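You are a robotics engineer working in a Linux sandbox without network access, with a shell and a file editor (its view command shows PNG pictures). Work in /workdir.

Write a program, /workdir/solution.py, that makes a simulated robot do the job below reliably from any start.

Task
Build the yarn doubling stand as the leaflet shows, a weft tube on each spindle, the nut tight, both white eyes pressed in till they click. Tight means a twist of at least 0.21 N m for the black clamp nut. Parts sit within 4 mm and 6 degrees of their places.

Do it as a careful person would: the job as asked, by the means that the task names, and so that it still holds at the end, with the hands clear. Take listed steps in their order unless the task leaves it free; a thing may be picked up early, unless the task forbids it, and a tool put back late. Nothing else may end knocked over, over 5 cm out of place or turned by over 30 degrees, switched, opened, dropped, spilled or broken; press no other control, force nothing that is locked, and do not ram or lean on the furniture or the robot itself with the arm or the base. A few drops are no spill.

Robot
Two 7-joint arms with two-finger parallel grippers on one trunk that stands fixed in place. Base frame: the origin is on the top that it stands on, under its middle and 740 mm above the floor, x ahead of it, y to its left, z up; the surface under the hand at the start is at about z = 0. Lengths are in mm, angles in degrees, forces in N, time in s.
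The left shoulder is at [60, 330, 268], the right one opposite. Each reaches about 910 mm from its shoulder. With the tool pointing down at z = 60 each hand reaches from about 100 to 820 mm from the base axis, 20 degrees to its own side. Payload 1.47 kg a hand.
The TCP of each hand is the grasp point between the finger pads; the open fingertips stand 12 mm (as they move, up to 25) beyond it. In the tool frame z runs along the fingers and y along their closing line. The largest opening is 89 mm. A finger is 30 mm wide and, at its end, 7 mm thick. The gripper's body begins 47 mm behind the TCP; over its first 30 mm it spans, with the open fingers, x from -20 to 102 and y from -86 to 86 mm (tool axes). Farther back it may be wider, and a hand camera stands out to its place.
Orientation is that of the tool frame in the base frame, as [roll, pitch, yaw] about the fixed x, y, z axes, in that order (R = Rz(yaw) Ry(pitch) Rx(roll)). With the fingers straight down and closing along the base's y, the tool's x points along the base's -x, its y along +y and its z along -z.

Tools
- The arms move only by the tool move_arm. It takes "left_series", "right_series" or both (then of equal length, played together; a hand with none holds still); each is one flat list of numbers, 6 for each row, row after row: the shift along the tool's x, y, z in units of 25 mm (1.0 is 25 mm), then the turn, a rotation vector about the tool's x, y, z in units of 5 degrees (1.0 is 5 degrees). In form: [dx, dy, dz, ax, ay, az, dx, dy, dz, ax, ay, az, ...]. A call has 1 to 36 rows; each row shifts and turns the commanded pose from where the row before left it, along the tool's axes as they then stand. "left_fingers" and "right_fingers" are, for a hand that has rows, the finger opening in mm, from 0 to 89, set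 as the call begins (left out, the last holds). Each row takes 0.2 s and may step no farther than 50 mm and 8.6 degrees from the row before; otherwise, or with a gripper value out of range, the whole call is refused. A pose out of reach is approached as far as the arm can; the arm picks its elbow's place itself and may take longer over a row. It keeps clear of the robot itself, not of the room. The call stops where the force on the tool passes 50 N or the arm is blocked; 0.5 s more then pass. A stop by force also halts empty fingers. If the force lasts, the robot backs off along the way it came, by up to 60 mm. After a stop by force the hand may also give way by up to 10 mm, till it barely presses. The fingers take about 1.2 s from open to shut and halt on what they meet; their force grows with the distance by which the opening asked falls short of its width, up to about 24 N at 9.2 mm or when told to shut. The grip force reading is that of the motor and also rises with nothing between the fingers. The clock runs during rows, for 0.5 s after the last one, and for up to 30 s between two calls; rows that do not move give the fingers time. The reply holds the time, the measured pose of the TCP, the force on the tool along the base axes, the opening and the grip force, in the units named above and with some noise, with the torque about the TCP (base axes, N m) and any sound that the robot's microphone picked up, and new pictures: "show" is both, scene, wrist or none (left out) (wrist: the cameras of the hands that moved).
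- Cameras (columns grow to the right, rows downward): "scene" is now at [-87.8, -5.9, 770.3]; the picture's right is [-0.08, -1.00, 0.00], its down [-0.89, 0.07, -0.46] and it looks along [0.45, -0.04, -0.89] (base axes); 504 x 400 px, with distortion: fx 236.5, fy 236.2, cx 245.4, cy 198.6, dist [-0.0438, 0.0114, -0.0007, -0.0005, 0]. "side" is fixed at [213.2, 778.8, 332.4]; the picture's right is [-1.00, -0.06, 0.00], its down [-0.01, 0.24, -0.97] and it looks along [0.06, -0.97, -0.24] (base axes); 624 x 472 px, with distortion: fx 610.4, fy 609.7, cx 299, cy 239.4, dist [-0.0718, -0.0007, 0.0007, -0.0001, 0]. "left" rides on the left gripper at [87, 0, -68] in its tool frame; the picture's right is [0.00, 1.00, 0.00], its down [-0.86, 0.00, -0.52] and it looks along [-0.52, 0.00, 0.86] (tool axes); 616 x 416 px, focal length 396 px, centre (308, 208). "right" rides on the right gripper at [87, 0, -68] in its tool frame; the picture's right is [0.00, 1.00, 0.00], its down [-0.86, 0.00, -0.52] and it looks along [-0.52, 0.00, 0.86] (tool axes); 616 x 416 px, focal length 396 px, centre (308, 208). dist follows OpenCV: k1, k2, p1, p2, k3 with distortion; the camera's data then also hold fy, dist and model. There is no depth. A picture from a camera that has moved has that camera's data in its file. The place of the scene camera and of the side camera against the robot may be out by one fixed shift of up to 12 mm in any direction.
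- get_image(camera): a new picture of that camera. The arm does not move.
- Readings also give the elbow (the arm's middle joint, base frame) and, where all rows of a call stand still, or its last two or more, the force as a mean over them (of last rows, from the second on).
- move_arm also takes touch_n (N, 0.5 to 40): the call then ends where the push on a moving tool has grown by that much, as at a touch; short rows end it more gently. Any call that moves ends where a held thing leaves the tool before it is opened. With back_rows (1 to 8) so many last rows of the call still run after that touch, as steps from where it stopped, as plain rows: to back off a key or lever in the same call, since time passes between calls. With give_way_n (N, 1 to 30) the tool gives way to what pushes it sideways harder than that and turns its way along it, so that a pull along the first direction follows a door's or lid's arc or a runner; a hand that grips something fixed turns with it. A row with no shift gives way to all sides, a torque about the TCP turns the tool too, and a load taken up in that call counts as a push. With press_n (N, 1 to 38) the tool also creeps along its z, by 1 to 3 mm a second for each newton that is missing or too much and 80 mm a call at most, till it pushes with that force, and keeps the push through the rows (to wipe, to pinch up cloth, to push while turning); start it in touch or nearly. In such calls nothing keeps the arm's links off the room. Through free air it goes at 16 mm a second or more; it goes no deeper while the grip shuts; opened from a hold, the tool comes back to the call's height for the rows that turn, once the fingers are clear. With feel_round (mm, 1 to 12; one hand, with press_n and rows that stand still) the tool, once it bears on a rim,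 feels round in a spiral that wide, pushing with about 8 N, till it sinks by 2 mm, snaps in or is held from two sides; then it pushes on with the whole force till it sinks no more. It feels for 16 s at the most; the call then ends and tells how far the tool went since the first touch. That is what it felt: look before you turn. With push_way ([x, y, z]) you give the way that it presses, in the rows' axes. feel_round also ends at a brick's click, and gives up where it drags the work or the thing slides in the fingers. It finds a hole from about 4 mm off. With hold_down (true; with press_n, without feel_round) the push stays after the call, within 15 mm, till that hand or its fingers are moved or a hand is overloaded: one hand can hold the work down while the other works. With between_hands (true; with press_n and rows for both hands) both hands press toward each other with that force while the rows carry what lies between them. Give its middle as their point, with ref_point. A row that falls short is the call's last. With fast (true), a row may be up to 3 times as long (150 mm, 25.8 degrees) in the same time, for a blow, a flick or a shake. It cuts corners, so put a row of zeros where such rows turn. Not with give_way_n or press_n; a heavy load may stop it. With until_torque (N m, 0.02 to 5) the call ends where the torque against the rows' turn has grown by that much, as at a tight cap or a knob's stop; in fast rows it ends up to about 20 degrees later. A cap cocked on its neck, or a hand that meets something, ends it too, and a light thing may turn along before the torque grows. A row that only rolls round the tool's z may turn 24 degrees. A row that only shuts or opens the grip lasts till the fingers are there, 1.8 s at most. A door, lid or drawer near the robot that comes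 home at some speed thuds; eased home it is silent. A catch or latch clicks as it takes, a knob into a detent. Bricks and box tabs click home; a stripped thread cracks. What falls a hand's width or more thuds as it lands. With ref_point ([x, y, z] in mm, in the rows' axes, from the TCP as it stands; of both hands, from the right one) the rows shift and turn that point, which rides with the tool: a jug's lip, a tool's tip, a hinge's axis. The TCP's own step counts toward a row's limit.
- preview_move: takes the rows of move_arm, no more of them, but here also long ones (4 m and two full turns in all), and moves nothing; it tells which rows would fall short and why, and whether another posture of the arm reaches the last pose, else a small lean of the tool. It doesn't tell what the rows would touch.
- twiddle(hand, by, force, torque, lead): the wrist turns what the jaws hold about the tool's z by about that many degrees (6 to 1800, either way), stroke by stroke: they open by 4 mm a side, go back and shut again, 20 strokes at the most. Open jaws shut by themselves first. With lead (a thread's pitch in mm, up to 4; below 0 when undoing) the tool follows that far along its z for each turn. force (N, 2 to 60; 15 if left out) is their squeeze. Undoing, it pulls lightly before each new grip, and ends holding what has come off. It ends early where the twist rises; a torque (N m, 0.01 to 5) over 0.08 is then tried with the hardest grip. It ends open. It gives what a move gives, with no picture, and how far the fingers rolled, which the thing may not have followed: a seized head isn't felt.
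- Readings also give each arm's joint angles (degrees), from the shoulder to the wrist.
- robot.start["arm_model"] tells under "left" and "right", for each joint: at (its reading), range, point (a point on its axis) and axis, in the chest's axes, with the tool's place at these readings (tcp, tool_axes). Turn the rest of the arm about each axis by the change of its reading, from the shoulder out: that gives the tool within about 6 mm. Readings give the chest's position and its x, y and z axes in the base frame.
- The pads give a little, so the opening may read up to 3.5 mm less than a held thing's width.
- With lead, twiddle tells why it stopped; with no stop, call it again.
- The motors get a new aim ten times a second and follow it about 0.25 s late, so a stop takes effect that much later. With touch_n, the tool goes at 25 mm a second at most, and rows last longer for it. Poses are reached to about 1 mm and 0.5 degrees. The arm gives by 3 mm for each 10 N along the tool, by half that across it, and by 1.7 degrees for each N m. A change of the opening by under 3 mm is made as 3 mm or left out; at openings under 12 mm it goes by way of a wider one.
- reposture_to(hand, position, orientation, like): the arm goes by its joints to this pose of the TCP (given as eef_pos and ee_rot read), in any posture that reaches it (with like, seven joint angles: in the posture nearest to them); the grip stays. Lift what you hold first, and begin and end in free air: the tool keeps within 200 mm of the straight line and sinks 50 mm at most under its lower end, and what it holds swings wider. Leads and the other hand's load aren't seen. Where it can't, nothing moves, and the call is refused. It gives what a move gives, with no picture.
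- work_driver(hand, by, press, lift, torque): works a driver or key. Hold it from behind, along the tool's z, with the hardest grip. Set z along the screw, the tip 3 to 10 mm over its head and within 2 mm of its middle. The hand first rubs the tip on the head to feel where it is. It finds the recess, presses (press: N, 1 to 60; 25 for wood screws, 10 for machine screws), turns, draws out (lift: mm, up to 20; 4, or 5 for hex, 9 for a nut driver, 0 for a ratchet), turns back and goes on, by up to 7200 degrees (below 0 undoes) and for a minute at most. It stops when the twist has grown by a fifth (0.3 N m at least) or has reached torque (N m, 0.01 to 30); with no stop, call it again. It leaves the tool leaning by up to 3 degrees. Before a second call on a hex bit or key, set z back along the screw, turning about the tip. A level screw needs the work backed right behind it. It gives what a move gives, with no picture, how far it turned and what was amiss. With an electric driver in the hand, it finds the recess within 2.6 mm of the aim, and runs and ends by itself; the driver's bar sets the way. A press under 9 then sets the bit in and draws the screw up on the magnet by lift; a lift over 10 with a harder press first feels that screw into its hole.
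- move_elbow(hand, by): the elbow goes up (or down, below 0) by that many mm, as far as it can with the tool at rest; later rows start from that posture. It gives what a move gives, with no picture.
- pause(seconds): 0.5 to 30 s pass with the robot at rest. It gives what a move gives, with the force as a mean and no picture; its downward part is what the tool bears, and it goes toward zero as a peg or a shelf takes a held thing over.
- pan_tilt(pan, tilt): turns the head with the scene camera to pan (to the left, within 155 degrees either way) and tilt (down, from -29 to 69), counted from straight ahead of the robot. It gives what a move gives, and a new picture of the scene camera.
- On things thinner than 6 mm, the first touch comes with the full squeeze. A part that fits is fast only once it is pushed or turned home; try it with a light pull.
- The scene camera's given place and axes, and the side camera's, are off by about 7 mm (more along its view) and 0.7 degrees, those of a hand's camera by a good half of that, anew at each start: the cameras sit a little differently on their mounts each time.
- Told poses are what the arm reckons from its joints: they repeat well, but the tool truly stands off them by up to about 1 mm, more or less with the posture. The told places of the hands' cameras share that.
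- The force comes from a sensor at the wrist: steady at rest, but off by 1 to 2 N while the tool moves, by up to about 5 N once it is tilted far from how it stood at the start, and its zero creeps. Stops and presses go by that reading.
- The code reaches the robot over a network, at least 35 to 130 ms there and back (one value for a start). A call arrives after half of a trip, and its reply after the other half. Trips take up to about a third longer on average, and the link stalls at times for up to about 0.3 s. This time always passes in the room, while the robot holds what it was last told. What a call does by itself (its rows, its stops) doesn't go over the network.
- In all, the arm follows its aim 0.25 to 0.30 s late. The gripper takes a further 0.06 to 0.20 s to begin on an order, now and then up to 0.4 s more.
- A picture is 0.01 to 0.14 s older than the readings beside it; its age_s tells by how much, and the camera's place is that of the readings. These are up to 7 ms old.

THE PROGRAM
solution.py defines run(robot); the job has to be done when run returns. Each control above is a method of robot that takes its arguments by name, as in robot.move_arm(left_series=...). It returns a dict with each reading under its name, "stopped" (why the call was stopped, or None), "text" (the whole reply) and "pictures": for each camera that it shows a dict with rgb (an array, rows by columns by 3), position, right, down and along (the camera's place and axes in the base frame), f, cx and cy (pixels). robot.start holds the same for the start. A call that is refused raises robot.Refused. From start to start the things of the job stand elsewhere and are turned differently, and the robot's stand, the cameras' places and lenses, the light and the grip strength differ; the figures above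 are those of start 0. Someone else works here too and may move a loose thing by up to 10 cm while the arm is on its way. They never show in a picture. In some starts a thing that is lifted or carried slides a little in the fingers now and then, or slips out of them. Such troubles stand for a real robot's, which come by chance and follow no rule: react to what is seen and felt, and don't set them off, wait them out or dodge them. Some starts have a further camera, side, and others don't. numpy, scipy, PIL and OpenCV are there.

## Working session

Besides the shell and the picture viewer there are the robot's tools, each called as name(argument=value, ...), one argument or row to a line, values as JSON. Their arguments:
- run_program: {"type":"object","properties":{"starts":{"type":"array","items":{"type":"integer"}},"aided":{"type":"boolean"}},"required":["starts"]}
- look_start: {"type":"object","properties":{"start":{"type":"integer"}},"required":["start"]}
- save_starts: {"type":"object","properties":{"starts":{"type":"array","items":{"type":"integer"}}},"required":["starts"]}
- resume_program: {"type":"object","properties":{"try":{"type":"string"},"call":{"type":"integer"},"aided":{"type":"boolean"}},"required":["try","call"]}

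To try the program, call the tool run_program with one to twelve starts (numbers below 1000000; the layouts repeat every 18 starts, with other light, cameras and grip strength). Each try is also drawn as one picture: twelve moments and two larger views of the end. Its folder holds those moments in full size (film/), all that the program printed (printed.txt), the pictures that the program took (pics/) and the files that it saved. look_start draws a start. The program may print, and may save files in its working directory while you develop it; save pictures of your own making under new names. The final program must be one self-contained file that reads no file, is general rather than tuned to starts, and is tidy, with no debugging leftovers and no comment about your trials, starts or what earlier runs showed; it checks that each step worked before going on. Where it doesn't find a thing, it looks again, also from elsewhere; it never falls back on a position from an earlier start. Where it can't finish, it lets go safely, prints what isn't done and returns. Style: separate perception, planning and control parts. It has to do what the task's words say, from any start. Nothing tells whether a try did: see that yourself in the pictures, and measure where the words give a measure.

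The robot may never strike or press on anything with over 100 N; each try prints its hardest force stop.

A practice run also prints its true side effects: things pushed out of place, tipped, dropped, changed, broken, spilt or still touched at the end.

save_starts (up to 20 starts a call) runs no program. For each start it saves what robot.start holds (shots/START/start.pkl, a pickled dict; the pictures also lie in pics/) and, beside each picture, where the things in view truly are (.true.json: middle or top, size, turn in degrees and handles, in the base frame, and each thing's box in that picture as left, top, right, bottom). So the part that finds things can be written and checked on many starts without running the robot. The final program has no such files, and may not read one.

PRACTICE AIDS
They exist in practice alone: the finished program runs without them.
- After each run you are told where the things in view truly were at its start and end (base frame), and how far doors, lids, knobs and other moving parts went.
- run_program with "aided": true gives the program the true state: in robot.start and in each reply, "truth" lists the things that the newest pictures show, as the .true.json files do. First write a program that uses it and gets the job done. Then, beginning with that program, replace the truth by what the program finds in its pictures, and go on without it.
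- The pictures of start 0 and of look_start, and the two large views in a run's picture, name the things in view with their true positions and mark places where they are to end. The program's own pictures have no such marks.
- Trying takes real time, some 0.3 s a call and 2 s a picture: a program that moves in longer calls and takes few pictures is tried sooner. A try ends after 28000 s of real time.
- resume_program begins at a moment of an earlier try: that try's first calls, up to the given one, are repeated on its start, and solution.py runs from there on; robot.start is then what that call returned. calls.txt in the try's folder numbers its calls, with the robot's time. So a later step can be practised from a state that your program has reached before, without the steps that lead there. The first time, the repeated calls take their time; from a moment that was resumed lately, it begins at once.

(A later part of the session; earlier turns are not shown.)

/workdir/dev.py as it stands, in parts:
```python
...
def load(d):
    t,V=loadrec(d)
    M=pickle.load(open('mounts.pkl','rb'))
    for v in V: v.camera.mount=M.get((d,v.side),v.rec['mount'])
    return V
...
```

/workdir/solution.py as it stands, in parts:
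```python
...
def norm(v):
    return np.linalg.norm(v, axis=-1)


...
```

run_program(
  starts=[2001,2002,2003,2004,2005,2006,2007,2008,2009,2010,2011,2012],
  aided=false,
)

```text
start 2001: the program ran to its end; ended at 1064 s after 430 calls; force stops 0; side effects: none; picture: runs/032_start2001/film.png
truly, at the start (base frame, mm): dark oak block middle [262.0, -43.0, 17.0], turned 163.0 degrees; steel spindle middle [360.0, 274.0, 68.0], turned -98.0 degrees; orange weft tube middle [308.0, 252.0, 44.0], turned 95.0 degrees; steel spindle middle [349.0, 194.0, 68.0], turned -98.0 degrees; purple weft tube middle [243.0, 185.0, 44.0], turned -126.0 degrees; square post middle [383.0, -370.0, 109.0], turned -87.0 degrees; guide bar middle [333.0, -239.0, 12.0], turned -3.0 degrees; black clamp nut middle [285.0, -303.0, 14.0], turned -14.0 degrees; white thread eye middle [328.0, -326.0, 16.0], turned -168.0 degrees; white thread eye middle [197.0, -311.0, 16.0], turned 32.0 degrees; weft board middle [310.0, 240.0, 14.0], turned -98.0 degrees; doubling stand leaflet middle [551.0, -42.0, 133.0], turned -90.0 degrees; fittings board middle [307.0, -334.0, 13.0], turned -87.0 degrees
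truly, at the end (base frame, mm): dark oak block middle [262.0, -43.0, 17.0], turned 163.0 degrees; steel spindle middle [338.0, -66.0, 72.0], turned -122.0 degrees; orange weft tube middle [184.0, -20.0, 72.0], turned 55.0 degrees; steel spindle middle [185.0, -20.0, 72.0], turned -122.0 degrees; purple weft tube middle [338.0, -66.0, 72.0], turned -127.0 degrees; square post middle [261.0, -43.0, 113.0], turned -17.0 degrees; guide bar middle [262.0, -44.0, 195.0], turned -17.0 degrees; black clamp nut middle [261.0, -43.0, 210.0], turned 30.0 degrees; white thread eye middle [185.0, -21.0, 203.0], turned -84.0 degrees; white thread eye middle [338.0, -67.0, 203.0], turned 143.0 degrees; fittings board middle [307.0, -334.0, 13.0], turned -87.0 degrees; blue towel middle [240.0, 516.0, 26.0], its own corners [[184.0, 430.0, 9.0], [217.0, 485.0, 1.0], [275.0, 600.0, 1.0], [180.0, 480.0, 14.0]], 16% lying open; weft board middle [310.0, 240.0, 14.0], turned -98.0 degrees
The stand is built.

start 2002: the program ran to its end; ended at 1096 s after 475 calls; force stops 0; side effects: none; picture: runs/032_start2002/film.png
truly, at the start (base frame, mm): dark oak block middle [303.0, -36.0, 17.0], turned 122.0 degrees; steel spindle middle [414.0, 270.0, 68.0], turned -94.0 degrees; orange weft tube middle [271.0, 307.0, 41.0], turned 12.0 degrees; steel spindle middle [408.0, 190.0, 68.0], turned -94.0 degrees; purple weft tube middle [361.0, 303.0, 44.0], turned 56.0 degrees; square post middle [445.0, -359.0, 109.0], turned -89.0 degrees; guide bar middle [368.0, -265.0, 14.0], turned 1.0 degrees; black clamp nut middle [355.0, -361.0, 14.0], turned 81.0 degrees; white thread eye middle [239.0, -344.0, 10.0], turned 161.0 degrees; white thread eye middle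 [352.0, -320.0, 16.0], turned -87.0 degrees; weft board middle [366.0, 233.0, 14.0], turned -94.0 degrees; fittings board middle [369.0, -320.0, 13.0], turned -89.0 degrees; doubling stand leaflet middle [606.0, -45.0, 133.0], turned -90.0 degrees
truly, at the end (base frame, mm): dark oak block middle [303.0, -36.0, 17.0], turned 122.0 degrees; steel spindle middle [345.0, -103.0, 72.0], turned -118.0 degrees; orange weft tube middle [260.0, 33.0, 72.0], turned -43.0 degrees; steel spindle middle [261.0, 32.0, 72.0], turned -103.0 degrees; purple weft tube middle [345.0, -103.0, 72.0], turned 20.0 degrees; square post middle [303.0, -36.0, 113.0], turned -58.0 degrees; guide bar middle [302.0, -35.0, 195.0], turned 122.0 degrees; black clamp nut middle [303.0, -36.0, 210.0], turned 135.0 degrees; white thread eye middle [345.0, -103.0, 203.0], turned 143.0 degrees; white thread eye middle [260.0, 32.0, 203.0], turned -12.0 degrees; blue towel middle [290.0, 516.0, 26.0], its own corners [[234.0, 430.0, 9.0], [267.0, 485.0, 1.0], [325.0, 600.0, 1.0], [230.0, 480.0, 14.0]], 16% lying open; fittings board middle [369.0, -320.0, 13.0], turned -89.0 degrees; weft board middle [366.0, 233.0, 14.0], turned -94.0 degrees
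The stand is built.

start 2003: the program ran to its end; ended at 1136 s after 469 calls; force stops 0; side effects: none; picture: runs/032_start2003/film.png
truly, at the start (base frame, mm): dark oak block middle [328.0, 31.0, 17.0], turned -11.0 degrees; steel spindle middle [385.0, 347.0, 68.0], turned -78.0 degrees; orange weft tube middle [276.0, 347.0, 44.0], turned 101.0 degrees; steel spindle middle [401.0, 269.0, 68.0], turned -78.0 degrees; purple weft tube middle [293.0, 205.0, 44.0], turned -58.0 degrees; square post middle [435.0, -320.0, 109.0], turned -90.0 degrees; guide bar middle [305.0, -193.0, 14.0], turned -10.0 degrees; black clamp nut middle [424.0, -276.0, 14.0], turned 91.0 degrees; white thread eye middle [236.0, -281.0, 10.0], turned -45.0 degrees; white thread eye middle [366.0, -339.0, 16.0], turned -4.0 degrees; doubling stand leaflet middle [606.0, -16.0, 133.0], turned -90.0 degrees; weft board middle [349.0, 299.0, 14.0], turned -78.0 degrees; fittings board middle [360.0, -280.0, 13.0], turned -90.0 degrees
truly, at the end (base frame, mm): dark oak block middle [328.0, 31.0, 17.0], turned -11.0 degrees; steel spindle middle [249.0, 46.0, 72.0], turned -116.0 degrees; orange weft tube middle [249.0, 47.0, 72.0], turned 68.0 degrees; steel spindle middle [406.0, 17.0, 72.0], turned -86.0 degrees; purple weft tube middle [405.0, 17.0, 72.0], turned -53.0 degrees; square post middle [327.0, 32.0, 113.0], turned -11.0 degrees; guide bar middle [327.0, 32.0, 195.0], turned -11.0 degrees; black clamp nut middle [327.0, 32.0, 210.0], turned 6.0 degrees; white thread eye middle [406.0, 17.0, 203.0], turned -11.0 degrees; white thread eye middle [249.0, 47.0, 203.0], turned 76.0 degrees; weft board middle [349.0, 299.0, 14.0], turned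 -78.0 degrees; blue towel middle [290.0, 566.0, 26.0], its own corners [[234.0, 480.0, 9.0], [267.0, 535.0, 1.0], [325.0, 650.0, 1.0], [230.0, 530.0, 14.0]], 16% lying open; fittings board middle [360.0, -280.0, 13.0], turned -90.0 degrees
The stand is built.

start 2004: the program ran to its end; ended at 1013 s after 412 calls; force stops 0; side effects: none; picture: runs/032_start2004/film.png
truly, at the start (base frame, mm): dark oak block middle [280.0, -100.0, 17.0], turned -5.0 degrees; steel spindle middle [350.0, 312.0, 68.0], turned -92.0 degrees; orange weft tube middle [241.0, 269.0, 44.0], turned 30.0 degrees; steel spindle middle [347.0, 232.0, 68.0], turned -92.0 degrees; purple weft tube middle [262.0, 178.0, 42.0], turned 103.0 degrees; square post middle [385.0, -320.0, 109.0], turned -90.0 degrees; guide bar middle [310.0, -225.0, 14.0], turned 0.0 degrees; black clamp nut middle [298.0, -309.0, 14.0], turned -109.0 degrees; white thread eye middle [374.0, -277.0, 16.0], turned 61.0 degrees; white thread eye middle [181.0, -315.0, 10.0], turned 53.0 degrees; doubling stand leaflet middle [551.0, 5.0, 133.0], turned -87.0 degrees; fittings board middle [310.0, -280.0, 13.0], turned -90.0 degrees; weft board middle [304.0, 274.0, 14.0], turned -92.0 degrees
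truly, at the end (base frame, mm): dark oak block middle [280.0, -100.0, 17.0], turned -5.0 degrees; steel spindle middle [359.0, -107.0, 72.0], turned -111.0 degrees; orange weft tube middle [199.0, -92.0, 72.0], turned -9.0 degrees; steel spindle middle [200.0, -93.0, 72.0], turned -111.0 degrees; purple weft tube middle [360.0, -107.0, 72.0], turned 130.0 degrees; square post middle [279.0, -100.0, 113.0], turned -5.0 degrees; guide bar middle [280.0, -101.0, 195.0], turned -5.0 degrees; black clamp nut middle [279.0, -100.0, 210.0], turned -120.0 degrees; white thread eye middle [200.0, -94.0, 203.0], turned 29.0 degrees; white thread eye middle [359.0, -107.0, 203.0], turned 104.0 degrees; fittings board middle [310.0, -280.0, 13.0], turned -90.0 degrees; weft board middle [304.0, 274.0, 14.0], turned -92.0 degrees; blue towel middle [240.0, 566.0, 26.0], its own corners [[184.0, 480.0, 9.0], [217.0, 535.0, 1.0], [275.0, 650.0, 1.0], [180.0, 530.0, 14.0]], 16% lying open
The stand is built.

start 2005: the program ran to its end; ended at 996 s after 410 calls; force stops 0; side effects: none; picture: runs/032_start2005/film.png
truly, at the start (base frame, mm): dark oak block middle [369.0, -45.0, 17.0], turned 70.0 degrees; steel spindle middle [378.0, 277.0, 68.0], turned -83.0 degrees; orange weft tube middle [306.0, 327.0, 42.0], turned 76.0 degrees; steel spindle middle [387.0, 198.0, 68.0], turned -83.0 degrees; purple weft tube middle [299.0, 152.0, 44.0], turned -16.0 degrees; square post middle [449.0, -361.0, 109.0], turned -88.0 degrees; guide bar middle [262.0, -256.0, 13.0], turned -14.0 degrees; black clamp nut middle [386.0, -340.0, 14.0], turned 41.0 degrees; white thread eye middle [400.0, -389.0, 16.0], turned -60.0 degrees; white thread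 eye middle [451.0, -317.0, 16.0], turned 109.0 degrees; fittings board middle [372.0, -323.0, 13.0], turned -88.0 degrees; doubling stand leaflet middle [610.0, -50.0, 133.0], turned -90.0 degrees; weft board middle [338.0, 232.0, 14.0], turned -83.0 degrees
truly, at the end (base frame, mm): dark oak block middle [369.0, -45.0, 17.0], turned 70.0 degrees; steel spindle middle [396.0, 30.0, 72.0], turned -79.0 degrees; orange weft tube middle [395.0, 29.0, 72.0], turned 37.0 degrees; steel spindle middle [341.0, -120.0, 72.0], turned -95.0 degrees; purple weft tube middle [341.0, -121.0, 72.0], turned 0.0 degrees; square post middle [369.0, -45.0, 113.0], turned -20.0 degrees; guide bar middle [369.0, -45.0, 195.0], turned 70.0 degrees; black clamp nut middle [369.0, -45.0, 210.0], turned 73.0 degrees; white thread eye middle [341.0, -120.0, 203.0], turned -28.0 degrees; white thread eye middle [397.0, 30.0, 203.0], turned -117.0 degrees; blue towel middle [290.0, 516.0, 26.0], its own corners [[234.0, 430.0, 9.0], [267.0, 485.0, 1.0], [325.0, 600.0, 1.0], [230.0, 480.0, 14.0]], 16% lying open; fittings board middle [372.0, -323.0, 13.0], turned -88.0 degrees; weft board middle [338.0, 232.0, 14.0], turned -83.0 degrees
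The stand is built.

start 2006: the program ran to its end; ended at 1132 s after 462 calls; force stops 0; side effects: none; picture: runs/032_start2006/film.png
truly, at the start (base frame, mm): dark oak block middle [334.0, 7.0, 17.0], turned -119.0 degrees; steel spindle middle [375.0, 349.0, 68.0], turned -68.0 degrees; orange weft tube middle [306.0, 351.0, 44.0], turned -147.0 degrees; steel spindle middle [406.0, 275.0, 68.0], turned -68.0 degrees; purple weft tube middle [443.0, 325.0, 41.0], turned -162.0 degrees; square post middle [442.0, -320.0, 109.0], turned -88.0 degrees; guide bar middle [238.0, -275.0, 12.0], turned -93.0 degrees; black clamp nut middle [344.0, -211.0, 14.0], turned 44.0 degrees; white thread eye middle [346.0, -343.0, 16.0], turned 87.0 degrees; white thread eye middle [400.0, -349.0, 16.0], turned -51.0 degrees; weft board middle [349.0, 295.0, 14.0], turned -68.0 degrees; doubling stand leaflet middle [611.0, 14.0, 133.0], turned -90.0 degrees; fittings board middle [365.0, -283.0, 13.0], turned -88.0 degrees; blue towel middle [290.0, 566.0, 26.0], its own corners [[234.0, 480.0, 9.0], [267.0, 535.0, 1.0], [325.0, 650.0, 1.0], [230.0, 530.0, 14.0]], 16% lying open
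truly, at the end (base frame, mm): dark oak block middle [334.0, 7.0, 17.0], turned -119.0 degrees; steel spindle middle [373.0, 76.0, 72.0], turned -89.0 degrees; orange weft tube middle [372.0, 76.0, 72.0], turned -175.0 degrees; steel spindle middle [294.0, -63.0, 72.0], turned -89.0 degrees; purple weft tube middle [294.0, -64.0, 72.0], turned 130.0 degrees; square post middle [334.0, 7.0, 113.0], turned -29.0 degrees; guide bar middle [334.0, 7.0, 195.0], turned -119.0 degrees; black clamp nut middle [334.0, 7.0, 210.0], turned 65.0 degrees; white thread eye middle [295.0, -63.0, 203.0], turned 163.0 degrees; white thread eye middle [373.0, 76.0, 203.0], turned -18.0 degrees; weft board middle [349.0, 295.0, 14.0], turned -68.0 degrees; fittings board middle [368.0, -283.0, 13.0], turned -88.0 degrees; blue towel middle [290.0, 566.0, 26.0], its own corners [[234.0, 480.0, 9.0], [267.0, 535.0, 1.0], [325.0, 650.0, 1.0], [230.0, 530.0, 14.0]], 16% lying open
The stand is built.

start 2007: the program ran to its end; ended at 1029 s after 441 calls; force stops 0; side effects: none; picture: runs/032_start2007/film.png
truly, at the start (base frame, mm): dark oak block middle [309.0, 21.0, 17.0], turned 45.0 degrees; steel spindle middle [385.0, 320.0, 68.0], turned -90.0 degrees; orange weft tube middle [441.0, 212.0, 41.0], turned -58.0 degrees; steel spindle middle [385.0, 240.0, 68.0], turned -90.0 degrees; purple weft tube middle [378.0, 378.0, 42.0], turned 119.0 degrees; square post middle [435.0, -320.0, 109.0], turned -90.0 degrees; guide bar middle [360.0, -225.0, 14.0], turned 0.0 degrees; black clamp nut middle [340.0, -175.0, 8.0], turned 70.0 degrees; white thread eye middle [338.0, -267.0, 16.0], turned -109.0 degrees; white thread eye middle [367.0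, -347.0, 16.0], turned -62.0 degrees; weft board middle [340.0, 280.0, 14.0], turned -90.0 degrees; doubling stand leaflet middle [607.0, 5.0, 133.0], turned -92.0 degrees; fittings board middle [360.0, -280.0, 13.0], turned -90.0 degrees
truly, at the end (base frame, mm): dark oak block middle [309.0, 21.0, 17.0], turned 45.0 degrees; steel spindle middle [365.0, 77.0, 72.0], turned -105.0 degrees; orange weft tube middle [364.0, 77.0, 72.0], turned -58.0 degrees; steel spindle middle [252.0, -36.0, 72.0], turned -105.0 degrees; purple weft tube middle [252.0, -37.0, 72.0], turned 56.0 degrees; square post middle [309.0, 21.0, 113.0], turned -45.0 degrees; guide bar middle [308.0, 21.0, 195.0], turned 45.0 degrees; black clamp nut middle [309.0, 21.0, 210.0], turned -12.0 degrees; white thread eye middle [251.0, -35.0, 203.0], turned -32.0 degrees; white thread eye middle [365.0, 77.0, 203.0], turned 7.0 degrees; blue towel middle [290.0, 566.0, 26.0], its own corners [[234.0, 480.0, 9.0], [267.0, 535.0, 1.0], [325.0, 650.0, 1.0], [230.0, 530.0, 14.0]], 16% lying open; fittings board middle [360.0, -280.0, 13.0], turned -90.0 degrees; weft board middle [340.0, 280.0, 14.0], turned -90.0 degrees
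The stand is built.

start 2008: the program ran to its end; ended at 1099 s after 462 calls; force stops 0; side effects: none; picture: runs/032_start2008/film.png
truly, at the start (base frame, mm): dark oak block middle [237.0, 78.0, 17.0], turned 36.0 degrees; steel spindle middle [340.0, 367.0, 68.0], turned -96.0 degrees; orange weft tube middle [232.0, 408.0, 44.0], turned -130.0 degrees; steel spindle middle [331.0, 287.0, 68.0], turned -96.0 degrees; purple weft tube middle [320.0, 426.0, 42.0], turned 91.0 degrees; square post middle [385.0, -270.0, 109.0], turned -90.0 degrees; guide bar middle [310.0, -175.0, 14.0], turned 0.0 degrees; black clamp nut middle [205.0, -242.0, 14.0], turned -49.0 degrees; white thread eye middle [266.0, -119.0, 10.0], turned -179.0 degrees; white thread eye middle [306.0, -221.0, 16.0], turned 9.0 degrees; doubling stand leaflet middle [554.0, -55.0, 133.0], turned -89.0 degrees; weft board middle [291.0, 332.0, 14.0], turned -96.0 degrees; fittings board middle [310.0, -230.0, 13.0], turned -90.0 degrees; blue towel middle [240.0, 616.0, 26.0], its own corners [[184.0, 530.0, 9.0], [217.0, 585.0, 1.0], [275.0, 700.0, 1.0], [180.0, 580.0, 14.0]], 16% lying open
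truly, at the end (base frame, mm): dark oak block middle [237.0, 78.0, 17.0], turned 36.0 degrees; steel spindle middle [173.0, 31.0, 72.0], turned -144.0 degrees; orange weft tube middle [301.0, 127.0, 72.0], turned -145.0 degrees; steel spindle middle [302.0, 126.0, 72.0], turned -99.0 degrees; purple weft tube middle [172.0, 30.0, 72.0], turned 0.0 degrees; square post middle [238.0, 78.0, 113.0], turned -54.0 degrees; guide bar middle [237.0, 78.0, 195.0], turned 36.0 degrees; black clamp nut middle [238.0, 78.0, 210.0], turned -23.0 degrees; white thread eye middle [173.0, 31.0, 203.0], turned -118.0 degrees; white thread eye middle [302.0, 125.0, 203.0], turned 82.0 degrees; weft board middle [291.0, 332.0, 14.0], turned -96.0 degrees; fittings board middle [310.0, -229.0, 13.0], turned -90.0 degrees; blue towel middle [240.0, 616.0, 26.0], its own corners [[184.0, 530.0, 9.0], [217.0, 585.0, 1.0], [275.0, 700.0, 1.0], [180.0, 580.0, 14.0]], 16% lying open
The stand is built.

start 2009: the program ran to its end; ended at 1140 s after 459 calls; force stops 0; side effects: none; picture: runs/032_start2009/film.png
truly, at the start (base frame, mm): dark oak block middle [286.0, -97.0, 17.0], turned -143.0 degrees; steel spindle middle [358.0, 226.0, 68.0], turned -88.0 degrees; orange weft tube middle [272.0, 185.0, 44.0], turned -23.0 degrees; steel spindle middle [361.0, 146.0, 68.0], turned -88.0 degrees; purple weft tube middle [250.0, 102.0, 44.0], turned -154.0 degrees; square post middle [385.0, -420.0, 109.0], turned -90.0 degrees; guide bar middle [310.0, -325.0, 14.0], turned 0.0 degrees; black clamp nut middle [236.0, -269.0, 8.0], turned 90.0 degrees; white thread eye middle [240.0, -392.0, 18.0], turned -90.0 degrees; white thread eye middle [351.0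, -377.0, 16.0], turned -69.0 degrees; doubling stand leaflet middle [552.0, -110.0, 133.0], turned -90.0 degrees; fittings board middle [310.0, -380.0, 13.0], turned -90.0 degrees; weft board middle [315.0, 184.0, 14.0], turned -88.0 degrees
truly, at the end (base frame, mm): dark oak block middle [286.0, -97.0, 17.0], turned -143.0 degrees; steel spindle middle [350.0, -49.0, 72.0], turned -98.0 degrees; orange weft tube middle [349.0, -48.0, 72.0], turned -2.0 degrees; steel spindle middle [223.0, -145.0, 72.0], turned -98.0 degrees; purple weft tube middle [223.0, -145.0, 72.0], turned -151.0 degrees; square post middle [287.0, -97.0, 113.0], turned -53.0 degrees; guide bar middle [286.0, -96.0, 195.0], turned 37.0 degrees; black clamp nut middle [287.0, -97.0, 210.0], turned 15.0 degrees; white thread eye middle [222.0, -145.0, 203.0], turned -19.0 degrees; white thread eye middle [350.0, -48.0, 203.0], turned 40.0 degrees; fittings board middle [310.0, -380.0, 13.0], turned -90.0 degrees; blue towel middle [240.0, 466.0, 26.0], its own corners [[184.0, 380.0, 9.0], [217.0, 435.0, 1.0], [275.0, 550.0, 1.0], [180.0, 430.0, 14.0]], 16% lying open; weft board middle [315.0, 184.0, 14.0], turned -88.0 degrees; doubling stand leaflet middle [552.0, -110.0, 133.0], turned -90.0 degrees
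Setback: the nut was no longer in its place.
The stand is built.

start 2010: the program ran to its end; ended at 1001 s after 406 calls; force stops 0; side effects: none; picture: runs/032_start2010/film.png
truly, at the start (base frame, mm): dark oak block middle [322.0, -44.0, 17.0], turned -17.0 degrees; steel spindle middle [396.0, 255.0, 68.0], turned -92.0 degrees; orange weft tube middle [446.0, 132.0, 41.0], turned -94.0 degrees; steel spindle middle [393.0, 175.0, 68.0], turned -92.0 degrees; purple weft tube middle [268.0, 169.0, 44.0], turned -17.0 degrees; square post middle [435.0, -370.0, 109.0], turned -90.0 degrees; guide bar middle [332.0, -223.0, 8.0], turned 2.0 degrees; black clamp nut middle [387.0, -397.0, 14.0], turned -117.0 degrees; white thread eye middle [302.0, -298.0, 16.0], turned 135.0 degrees; white thread eye middle [168.0, -403.0, 10.0], turned 26.0 degrees; weft board middle [349.0, 217.0, 14.0], turned -92.0 degrees; doubling stand leaflet middle [617.0, -68.0, 133.0], turned -90.0 degrees; fittings board middle [360.0, -330.0, 13.0], turned -90.0 degrees
truly, at the end (base frame, mm): dark oak block middle [322.0, -44.0, 17.0], turned -17.0 degrees; steel spindle middle [398.0, -68.0, 72.0], turned -107.0 degrees; orange weft tube middle [244.0, -22.0, 72.0], turned -110.0 degrees; steel spindle middle [245.0, -21.0, 72.0], turned -107.0 degrees; purple weft tube middle [398.0, -67.0, 72.0], turned 3.0 degrees; square post middle [321.0, -44.0, 113.0], turned -17.0 degrees; guide bar middle [321.0, -44.0, 195.0], turned -16.0 degrees; black clamp nut middle [321.0, -44.0, 210.0], turned -120.0 degrees; white thread eye middle [245.0, -21.0, 203.0], turned 125.0 degrees; white thread eye middle [398.0, -66.0, 203.0], turned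 131.0 degrees; blue towel middle [290.0, 516.0, 26.0], its own corners [[234.0, 430.0, 9.0], [267.0, 485.0, 1.0], [325.0, 600.0, 1.0], [230.0, 480.0, 14.0]], 16% lying open; fittings board middle [360.0, -330.0, 13.0], turned -90.0 degrees; weft board middle [349.0, 217.0, 14.0], turned -92.0 degrees
The stand is built.

start 2011: the program ran to its end; ended at 1008 s after 410 calls; force stops 0; side effects: none; picture: runs/032_start2011/film.png
truly, at the start (base frame, mm): dark oak block middle [355.0, -57.0, 17.0], turned 8.0 degrees; steel spindle middle [398.0, 306.0, 68.0], turned -78.0 degrees; orange weft tube middle [251.0, 323.0, 42.0], turned 147.0 degrees; steel spindle middle [414.0, 227.0, 68.0], turned -78.0 degrees; purple weft tube middle [349.0, 284.0, 44.0], turned -119.0 degrees; square post middle [435.0, -370.0, 109.0], turned -90.0 degrees; guide bar middle [360.0, -275.0, 14.0], turned 0.0 degrees; black clamp nut middle [411.0, -220.0, 8.0], turned 76.0 degrees; white thread eye middle [250.0, -329.0, 16.0], turned -7.0 degrees; white thread eye middle [331.0, -224.0, 10.0], turned 2.0 degrees; doubling stand leaflet middle [613.0, -81.0, 133.0], turned -91.0 degrees; fittings board middle [360.0, -330.0, 13.0], turned -90.0 degrees; weft board middle [362.0, 257.0, 14.0], turned -78.0 degrees
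truly, at the end (base frame, mm): dark oak block middle [355.0, -57.0, 17.0], turned 8.0 degrees; steel spindle middle [433.0, -46.0, 72.0], turned -97.0 degrees; orange weft tube middle [434.0, -45.0, 72.0], turned 113.0 degrees; steel spindle middle [276.0, -69.0, 72.0], turned -112.0 degrees; purple weft tube middle [276.0, -69.0, 72.0], turned -150.0 degrees; square post middle [355.0, -57.0, 113.0], turned -82.0 degrees; guide bar middle [355.0, -57.0, 195.0], turned 8.0 degrees; black clamp nut middle [355.0, -57.0, 210.0], turned 5.0 degrees; white thread eye middle [276.0, -68.0, 203.0], turned 71.0 degrees; white thread eye middle [434.0, -47.0, 203.0], turned 58.0 degrees; blue towel middle [290.0, 516.0, 26.0], its own corners [[234.0, 430.0, 9.0], [267.0, 485.0, 1.0], [325.0, 600.0, 1.0], [230.0, 480.0, 14.0]], 16% lying open; fittings board middle [360.0, -330.0, 13.0], turned -90.0 degrees; weft board middle [362.0, 257.0, 14.0], turned -78.0 degrees
The stand is built.

start 2012: the program ran to its end; ended at 1178 s after 480 calls; force stops 0; side effects: none; picture: runs/032_start2012/film.png
truly, at the start (base frame, mm): dark oak block middle [237.0, 10.0, 17.0], turned 21.0 degrees; steel spindle middle [339.0, 363.0, 68.0], turned -93.0 degrees; orange weft tube middle [205.0, 264.0, 44.0], turned 27.0 degrees; steel spindle middle [335.0, 283.0, 68.0], turned -93.0 degrees; purple weft tube middle [390.0, 276.0, 41.0], turned 15.0 degrees; square post middle [389.0, -300.0, 109.0], turned -92.0 degrees; guide bar middle [414.0, -233.0, 14.0], turned 7.0 degrees; black clamp nut middle [190.0, -304.0, 10.0], turned 85.0 degrees; white thread eye middle [284.0, -246.0, 16.0], turned -67.0 degrees; white thread eye middle [227.0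, -237.0, 17.0], turned -133.0 degrees; doubling stand leaflet middle [560.0, 50.0, 133.0], turned -90.0 degrees; weft board middle [292.0, 325.0, 14.0], turned -93.0 degrees; fittings board middle [316.0, -257.0, 13.0], turned -92.0 degrees
truly, at the end (base frame, mm): dark oak block middle [237.0, 10.0, 17.0], turned 21.0 degrees; steel spindle middle [162.0, -18.0, 72.0], turned -144.0 degrees; orange weft tube middle [310.0, 40.0, 72.0], turned 50.0 degrees; steel spindle middle [311.0, 39.0, 72.0], turned -113.0 degrees; purple weft tube middle [161.0, -18.0, 72.0], turned -65.0 degrees; square post middle [237.0, 11.0, 113.0], turned -69.0 degrees; guide bar middle [237.0, 10.0, 195.0], turned 21.0 degrees; black clamp nut middle [237.0, 11.0, 210.0], turned 95.0 degrees; white thread eye middle [162.0, -18.0, 203.0], turned 3.0 degrees; white thread eye middle [312.0, 39.0, 203.0], turned 162.0 degrees; weft board middle [292.0, 325.0, 14.0], turned -93.0 degrees; fittings board middle [316.0, -257.0, 13.0], turned -92.0 degrees; blue towel middle [240.0, 616.0, 26.0], its own corners [[184.0, 530.0, 9.0], [217.0, 585.0, 1.0], [275.0, 700.0, 1.0], [180.0, 580.0, 14.0]], 16% lying open
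Setback: the fingers did not get hold of the eye.
The stand is built.
```

```bash
cd /workdir && cmp solution.py runs/032_start2012/solution.py && echo same-as-run && grep -nE 'truth|open\(|pickle|TODO|debug' solution.py; cat > chk2.py <<'E'
import numpy as np
D={2001:((262,-43,163),[(338,-66),(184,-20),(185,-20),(338,-66)],[(261,-43),(262,-44)],(-17,-17),[(185,-21),(338,-67)]),
2002:((303,-36,122),[(345,-103),(260,33),(261,32),(345,-103)],[(303,-36),(302,-35)],(-58,122),[(345,-103),(260,32)]),
2003:((328,31,-11),[(249,46),(249,47),(406,17),(405,17)],[(327,32)],(-11,-11),[(406,17),(249,47)]),
2004:((280,-100,-5),[(359,-107),(199,-92),(200,-93),(360,-107)],[(279,-100),(280,-101)],(-5,-5),[(200,-94),(359,-107)]),
2005:((369,-45,70),[(396,30),(395,29),(341,-120),(341,-121)],[(369,-45)],(-20,70),[(341,-120),(397,30)]),
2006:((334,7,-119),[(373,76),(372,76),(294,-63),(294,-64)],[(334,7)],(-29,-119),[(295,-63),(373,76)]),
2007:((309,21,45),[(365,77),(364,77),(252,-36),(252,-37)],[(309,21),(308,21)],(-45,45),[(251,-35),(365,77)]),
2008:((237,78,36),[(173,31),(301,127),(302,126),(172,30)],[(238,78),(237,78)],(-54,36),[(173,31),(302,125)]),
2009:((286,-97,-143),[(350,-49),(349,-48),(223,-145),(223,-145)],[(287,-97),(286,-96)],(-53,37),[(222,-145),(350,-48)]),
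2010:((322,-44,-17),[(398,-68),(244,-22),(245,-21),(398,-67)],[(321,-44)],(-17,-16),[(245,-21),(398,-66)]),
2011:((355,-57,8),[(433,-46),(434,-45),(276,-69),(276,-69)],[(355,-57)],(-82,8),[(276,-68),(434,-47)]),
2012:((237,10,21),[(162,-18),(310,40),(311,39),(161,-18)],[(237,11),(237,10)],(-69,21),[(162,-18),(312,39)])}
for s,(b,ends,mids,(py,by),eyes) in D.items():
    c=np.array(b[:2]);u=np.array([np.cos(np.radians(b[2])),np.sin(np.radians(b[2]))])
    e=lambda p:min(np.linalg.norm(p-c-k*80*u) for k in(-1,1))
    print(s,'ends %.1f'%max(e(np.array(p)) for p in ends),'mid %.1f'%max(np.linalg.norm(p-c) for p in mids),'eyes %.1f'%max(e(np.array(p)) for p in eyes),'post',(py-b[2]+45)%90-45,'bar',(by-b[2]+90)%180-90)
E
python chk2.py; python - <<'E'
import json,glob,numpy as np
for s in (2009,2012):
    out=[]
    for f in sorted(glob.glob(f'runs/032_start{s}/pics/*right.json')):
        j=json.load(open(f));n=int(f.split('/')[-1][:3])
        if n>250: out.append(f"{n}"+str(np.round(j['position']).astype(int).tolist()).replace(' ',''))
    print(s,' '.join(out))
E
```

```text
same-as-run
2001 ends 1.5 mid 1.0 eyes 1.5 post 0 bar 0
2002 ends 1.3 mid 1.4 eyes 0.9 post 0 bar 0
2003 ends 2.0 mid 1.4 eyes 1.4 post 0 bar 0
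2004 ends 1.7 mid 1.0 eyes 1.0 post 0 bar 0
2005 ends 1.8 mid 0.0 eyes 0.7 post 0 bar 0
2006 ends 1.6 mid 0.0 eyes 1.0 post 0 bar 0
2007 ends 1.7 mid 1.0 eyes 1.5 post 0 bar 0
2008 ends 2.1 mid 1.0 eyes 0.7 post 0 bar 0
2009 ends 1.2 mid 1.0 eyes 0.9 post 0 bar 0
2010 ends 2.0 mid 1.0 eyes 1.5 post 0 bar 1
2011 ends 1.2 mid 0.0 eyes 1.2 post 0 bar 0
2012 ends 2.1 mid 1.0 eyes 0.7 post 0 bar 0
2009 252[355,-45,279] 256[356,-44,254] 262[374,-96,334] 264[285,-9,334] 266[372,-386,160] 269[370,-262,160] 272[396,-325,132] 279[397,-325,100] 281[397,-326,144] 283[376,-72,331] 291[355,-44,305] 294[355,-44,282] 300[374,-96,341] 303[285,-9,341] 305[282,-173,189] 307[339,-321,133] 310[339,-264,113] 316[374,-96,357] 318[286,-9,357] 320[509,-94,385] 322[283,125,386] 324[240,-20,357] 326[362,-52,357] 329[304,-176,133] 331[348,-291,132] 343[368,-520,423] 345[367,-320,423] 349[368,-91,424] 351[362,-334,153] 354[364,-209,154] 357[327,-187,127] 365[328,-186,97] 367[328,-186,142] 369[345,-33,340] 371[346,-33,314] 375[345,-33,307] 392[374,-96,357] 394[284,-9,356] 396[401,-449,162] 398[422,-326,162] 402[389,-455,136] 411[390,-455,108] 413[390,-455,152] 415[410,16,333] 422[408,16,307] 425[408,16,296] 432[436,-49,348] 434[350,41,348] 450[438,-50,348] 452[351,40,348] 454[287,-497,144] 457[342,-342,143] 460[322,-433,128] 468[321,-433,101] 470[322,-433,146] 472[285,-78,326] 479[284,-78,300] 482[284,-78,287] 489[310,-140,349] 491[217,-57,349] 505[309,-139,349] 507[216,-57,349] 509[420,-96,417] 511[284,38,417]
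2012 252[321,37,333] 254[211,94,334] 256[456,-157,160] 259[490,-278,160] 262[500,-224,133] 270[501,-223,101] 272[501,-223,146] 275[331,7,333] 282[319,41,307] 285[319,42,282] 292[321,38,340] 294[210,95,340] 296[267,-189,108] 298[306,-383,109] 301[313,-278,87] 309[294,-280,52] 311[294,-281,96] 320[423,-106,156] 322[379,-22,156] 325[431,-88,125] 331[431,-89,97] 334[431,-89,141] 336[279,85,340] 343[279,86,314] 346[279,87,306] 363[321,37,355] 365[211,94,355] 367[321,-167,161] 369[364,-284,161] 372[368,-239,138] 398[299,-161,161] 400[372,-262,161] 402[232,-123,144] 404[345,-242,144] 407[198,-136,123] 413[197,-140,95] 415[197,-140,140] 417[367,109,333] 419[370,109,304] 423[370,109,294] 429[398,55,348] 431[294,124,348] 447[397,54,348] 449[294,124,349] 452[320,-168,163] 454[364,-284,163] 464[418,-451,423] 466[418,-241,423] 469[418,-31,423] 472[325,-220,163] 474[373,-336,163] 477[371,-331,142] 485[373,-332,114] 487[371,-331,158] 489[190,63,340] 496[190,64,314] 499[191,64,302] 505[240,21,348] 508[122,59,348] 521[240,21,348] 523[122,58,348]
```

View /workdir/runs/032_start2012/film.png

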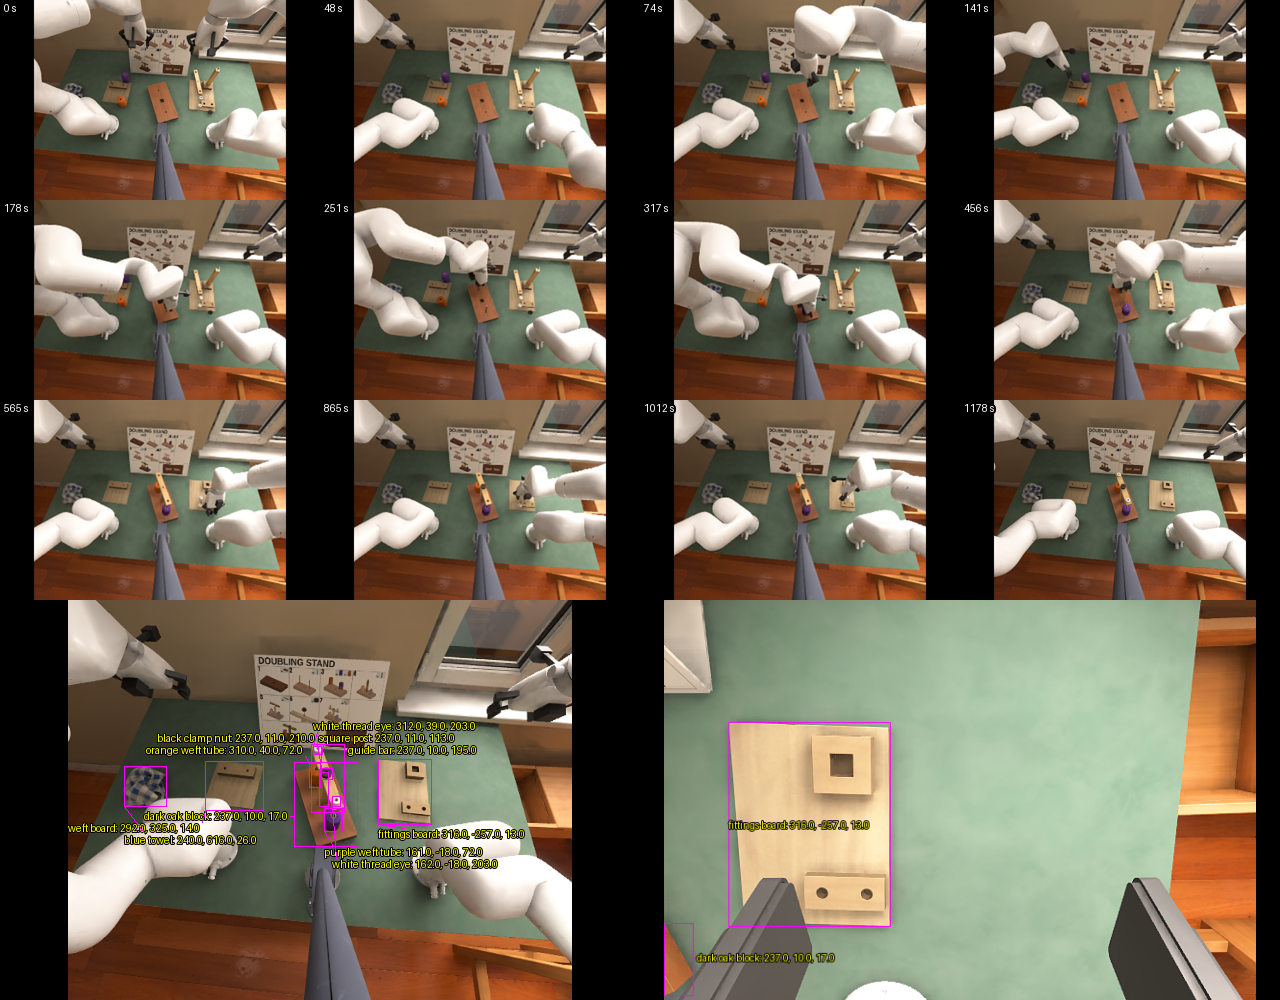

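```bash
cd /workdir && python - <<'E'
from PIL import Image, ImageDraw
items=[(2009,307),(2009,310),(2009,345),(2012,367),(2012,372),(2012,452)]
W=Image.new('RGB',(430*3,290*2))
for i,(s,n) in enumerate(items):
    im=Image.open(f'runs/032_start{s}/pics/{n}_right.png').convert('RGB').resize((430,290))
    ImageDraw.Draw(im).text((4,4),f'{s} #{n}',fill=(255,0,0))
    W.paste(im,(430*(i%3),290*(i//3)))
W.save('pics/m032.png')
E
```

```text
(no output)
```

View /workdir/pics/m032.png

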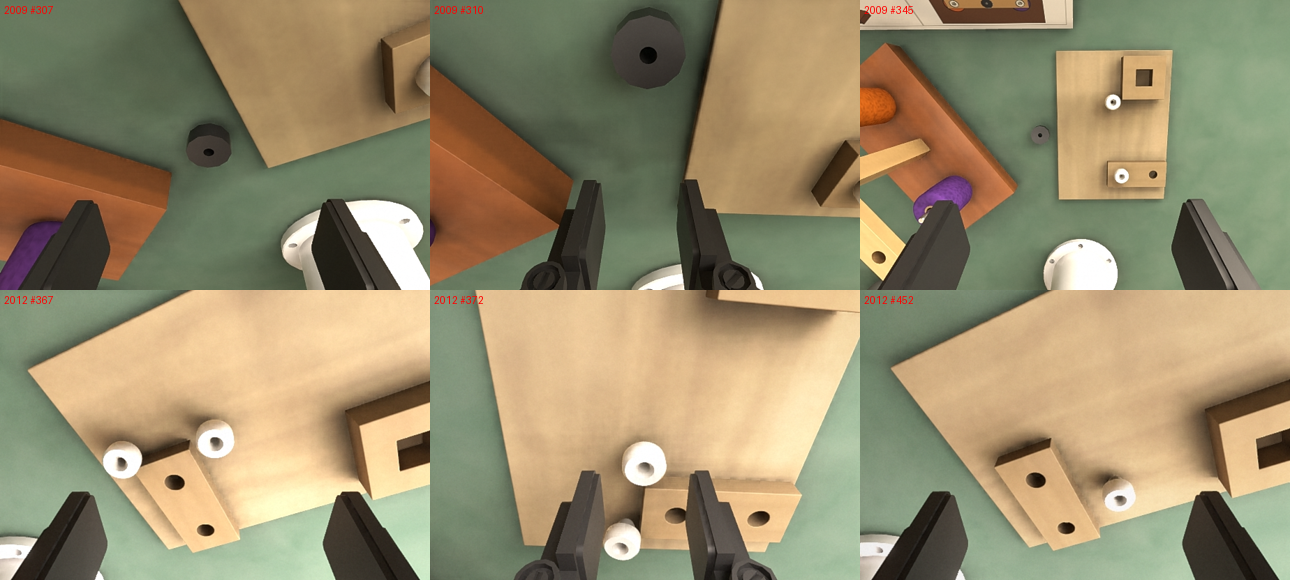

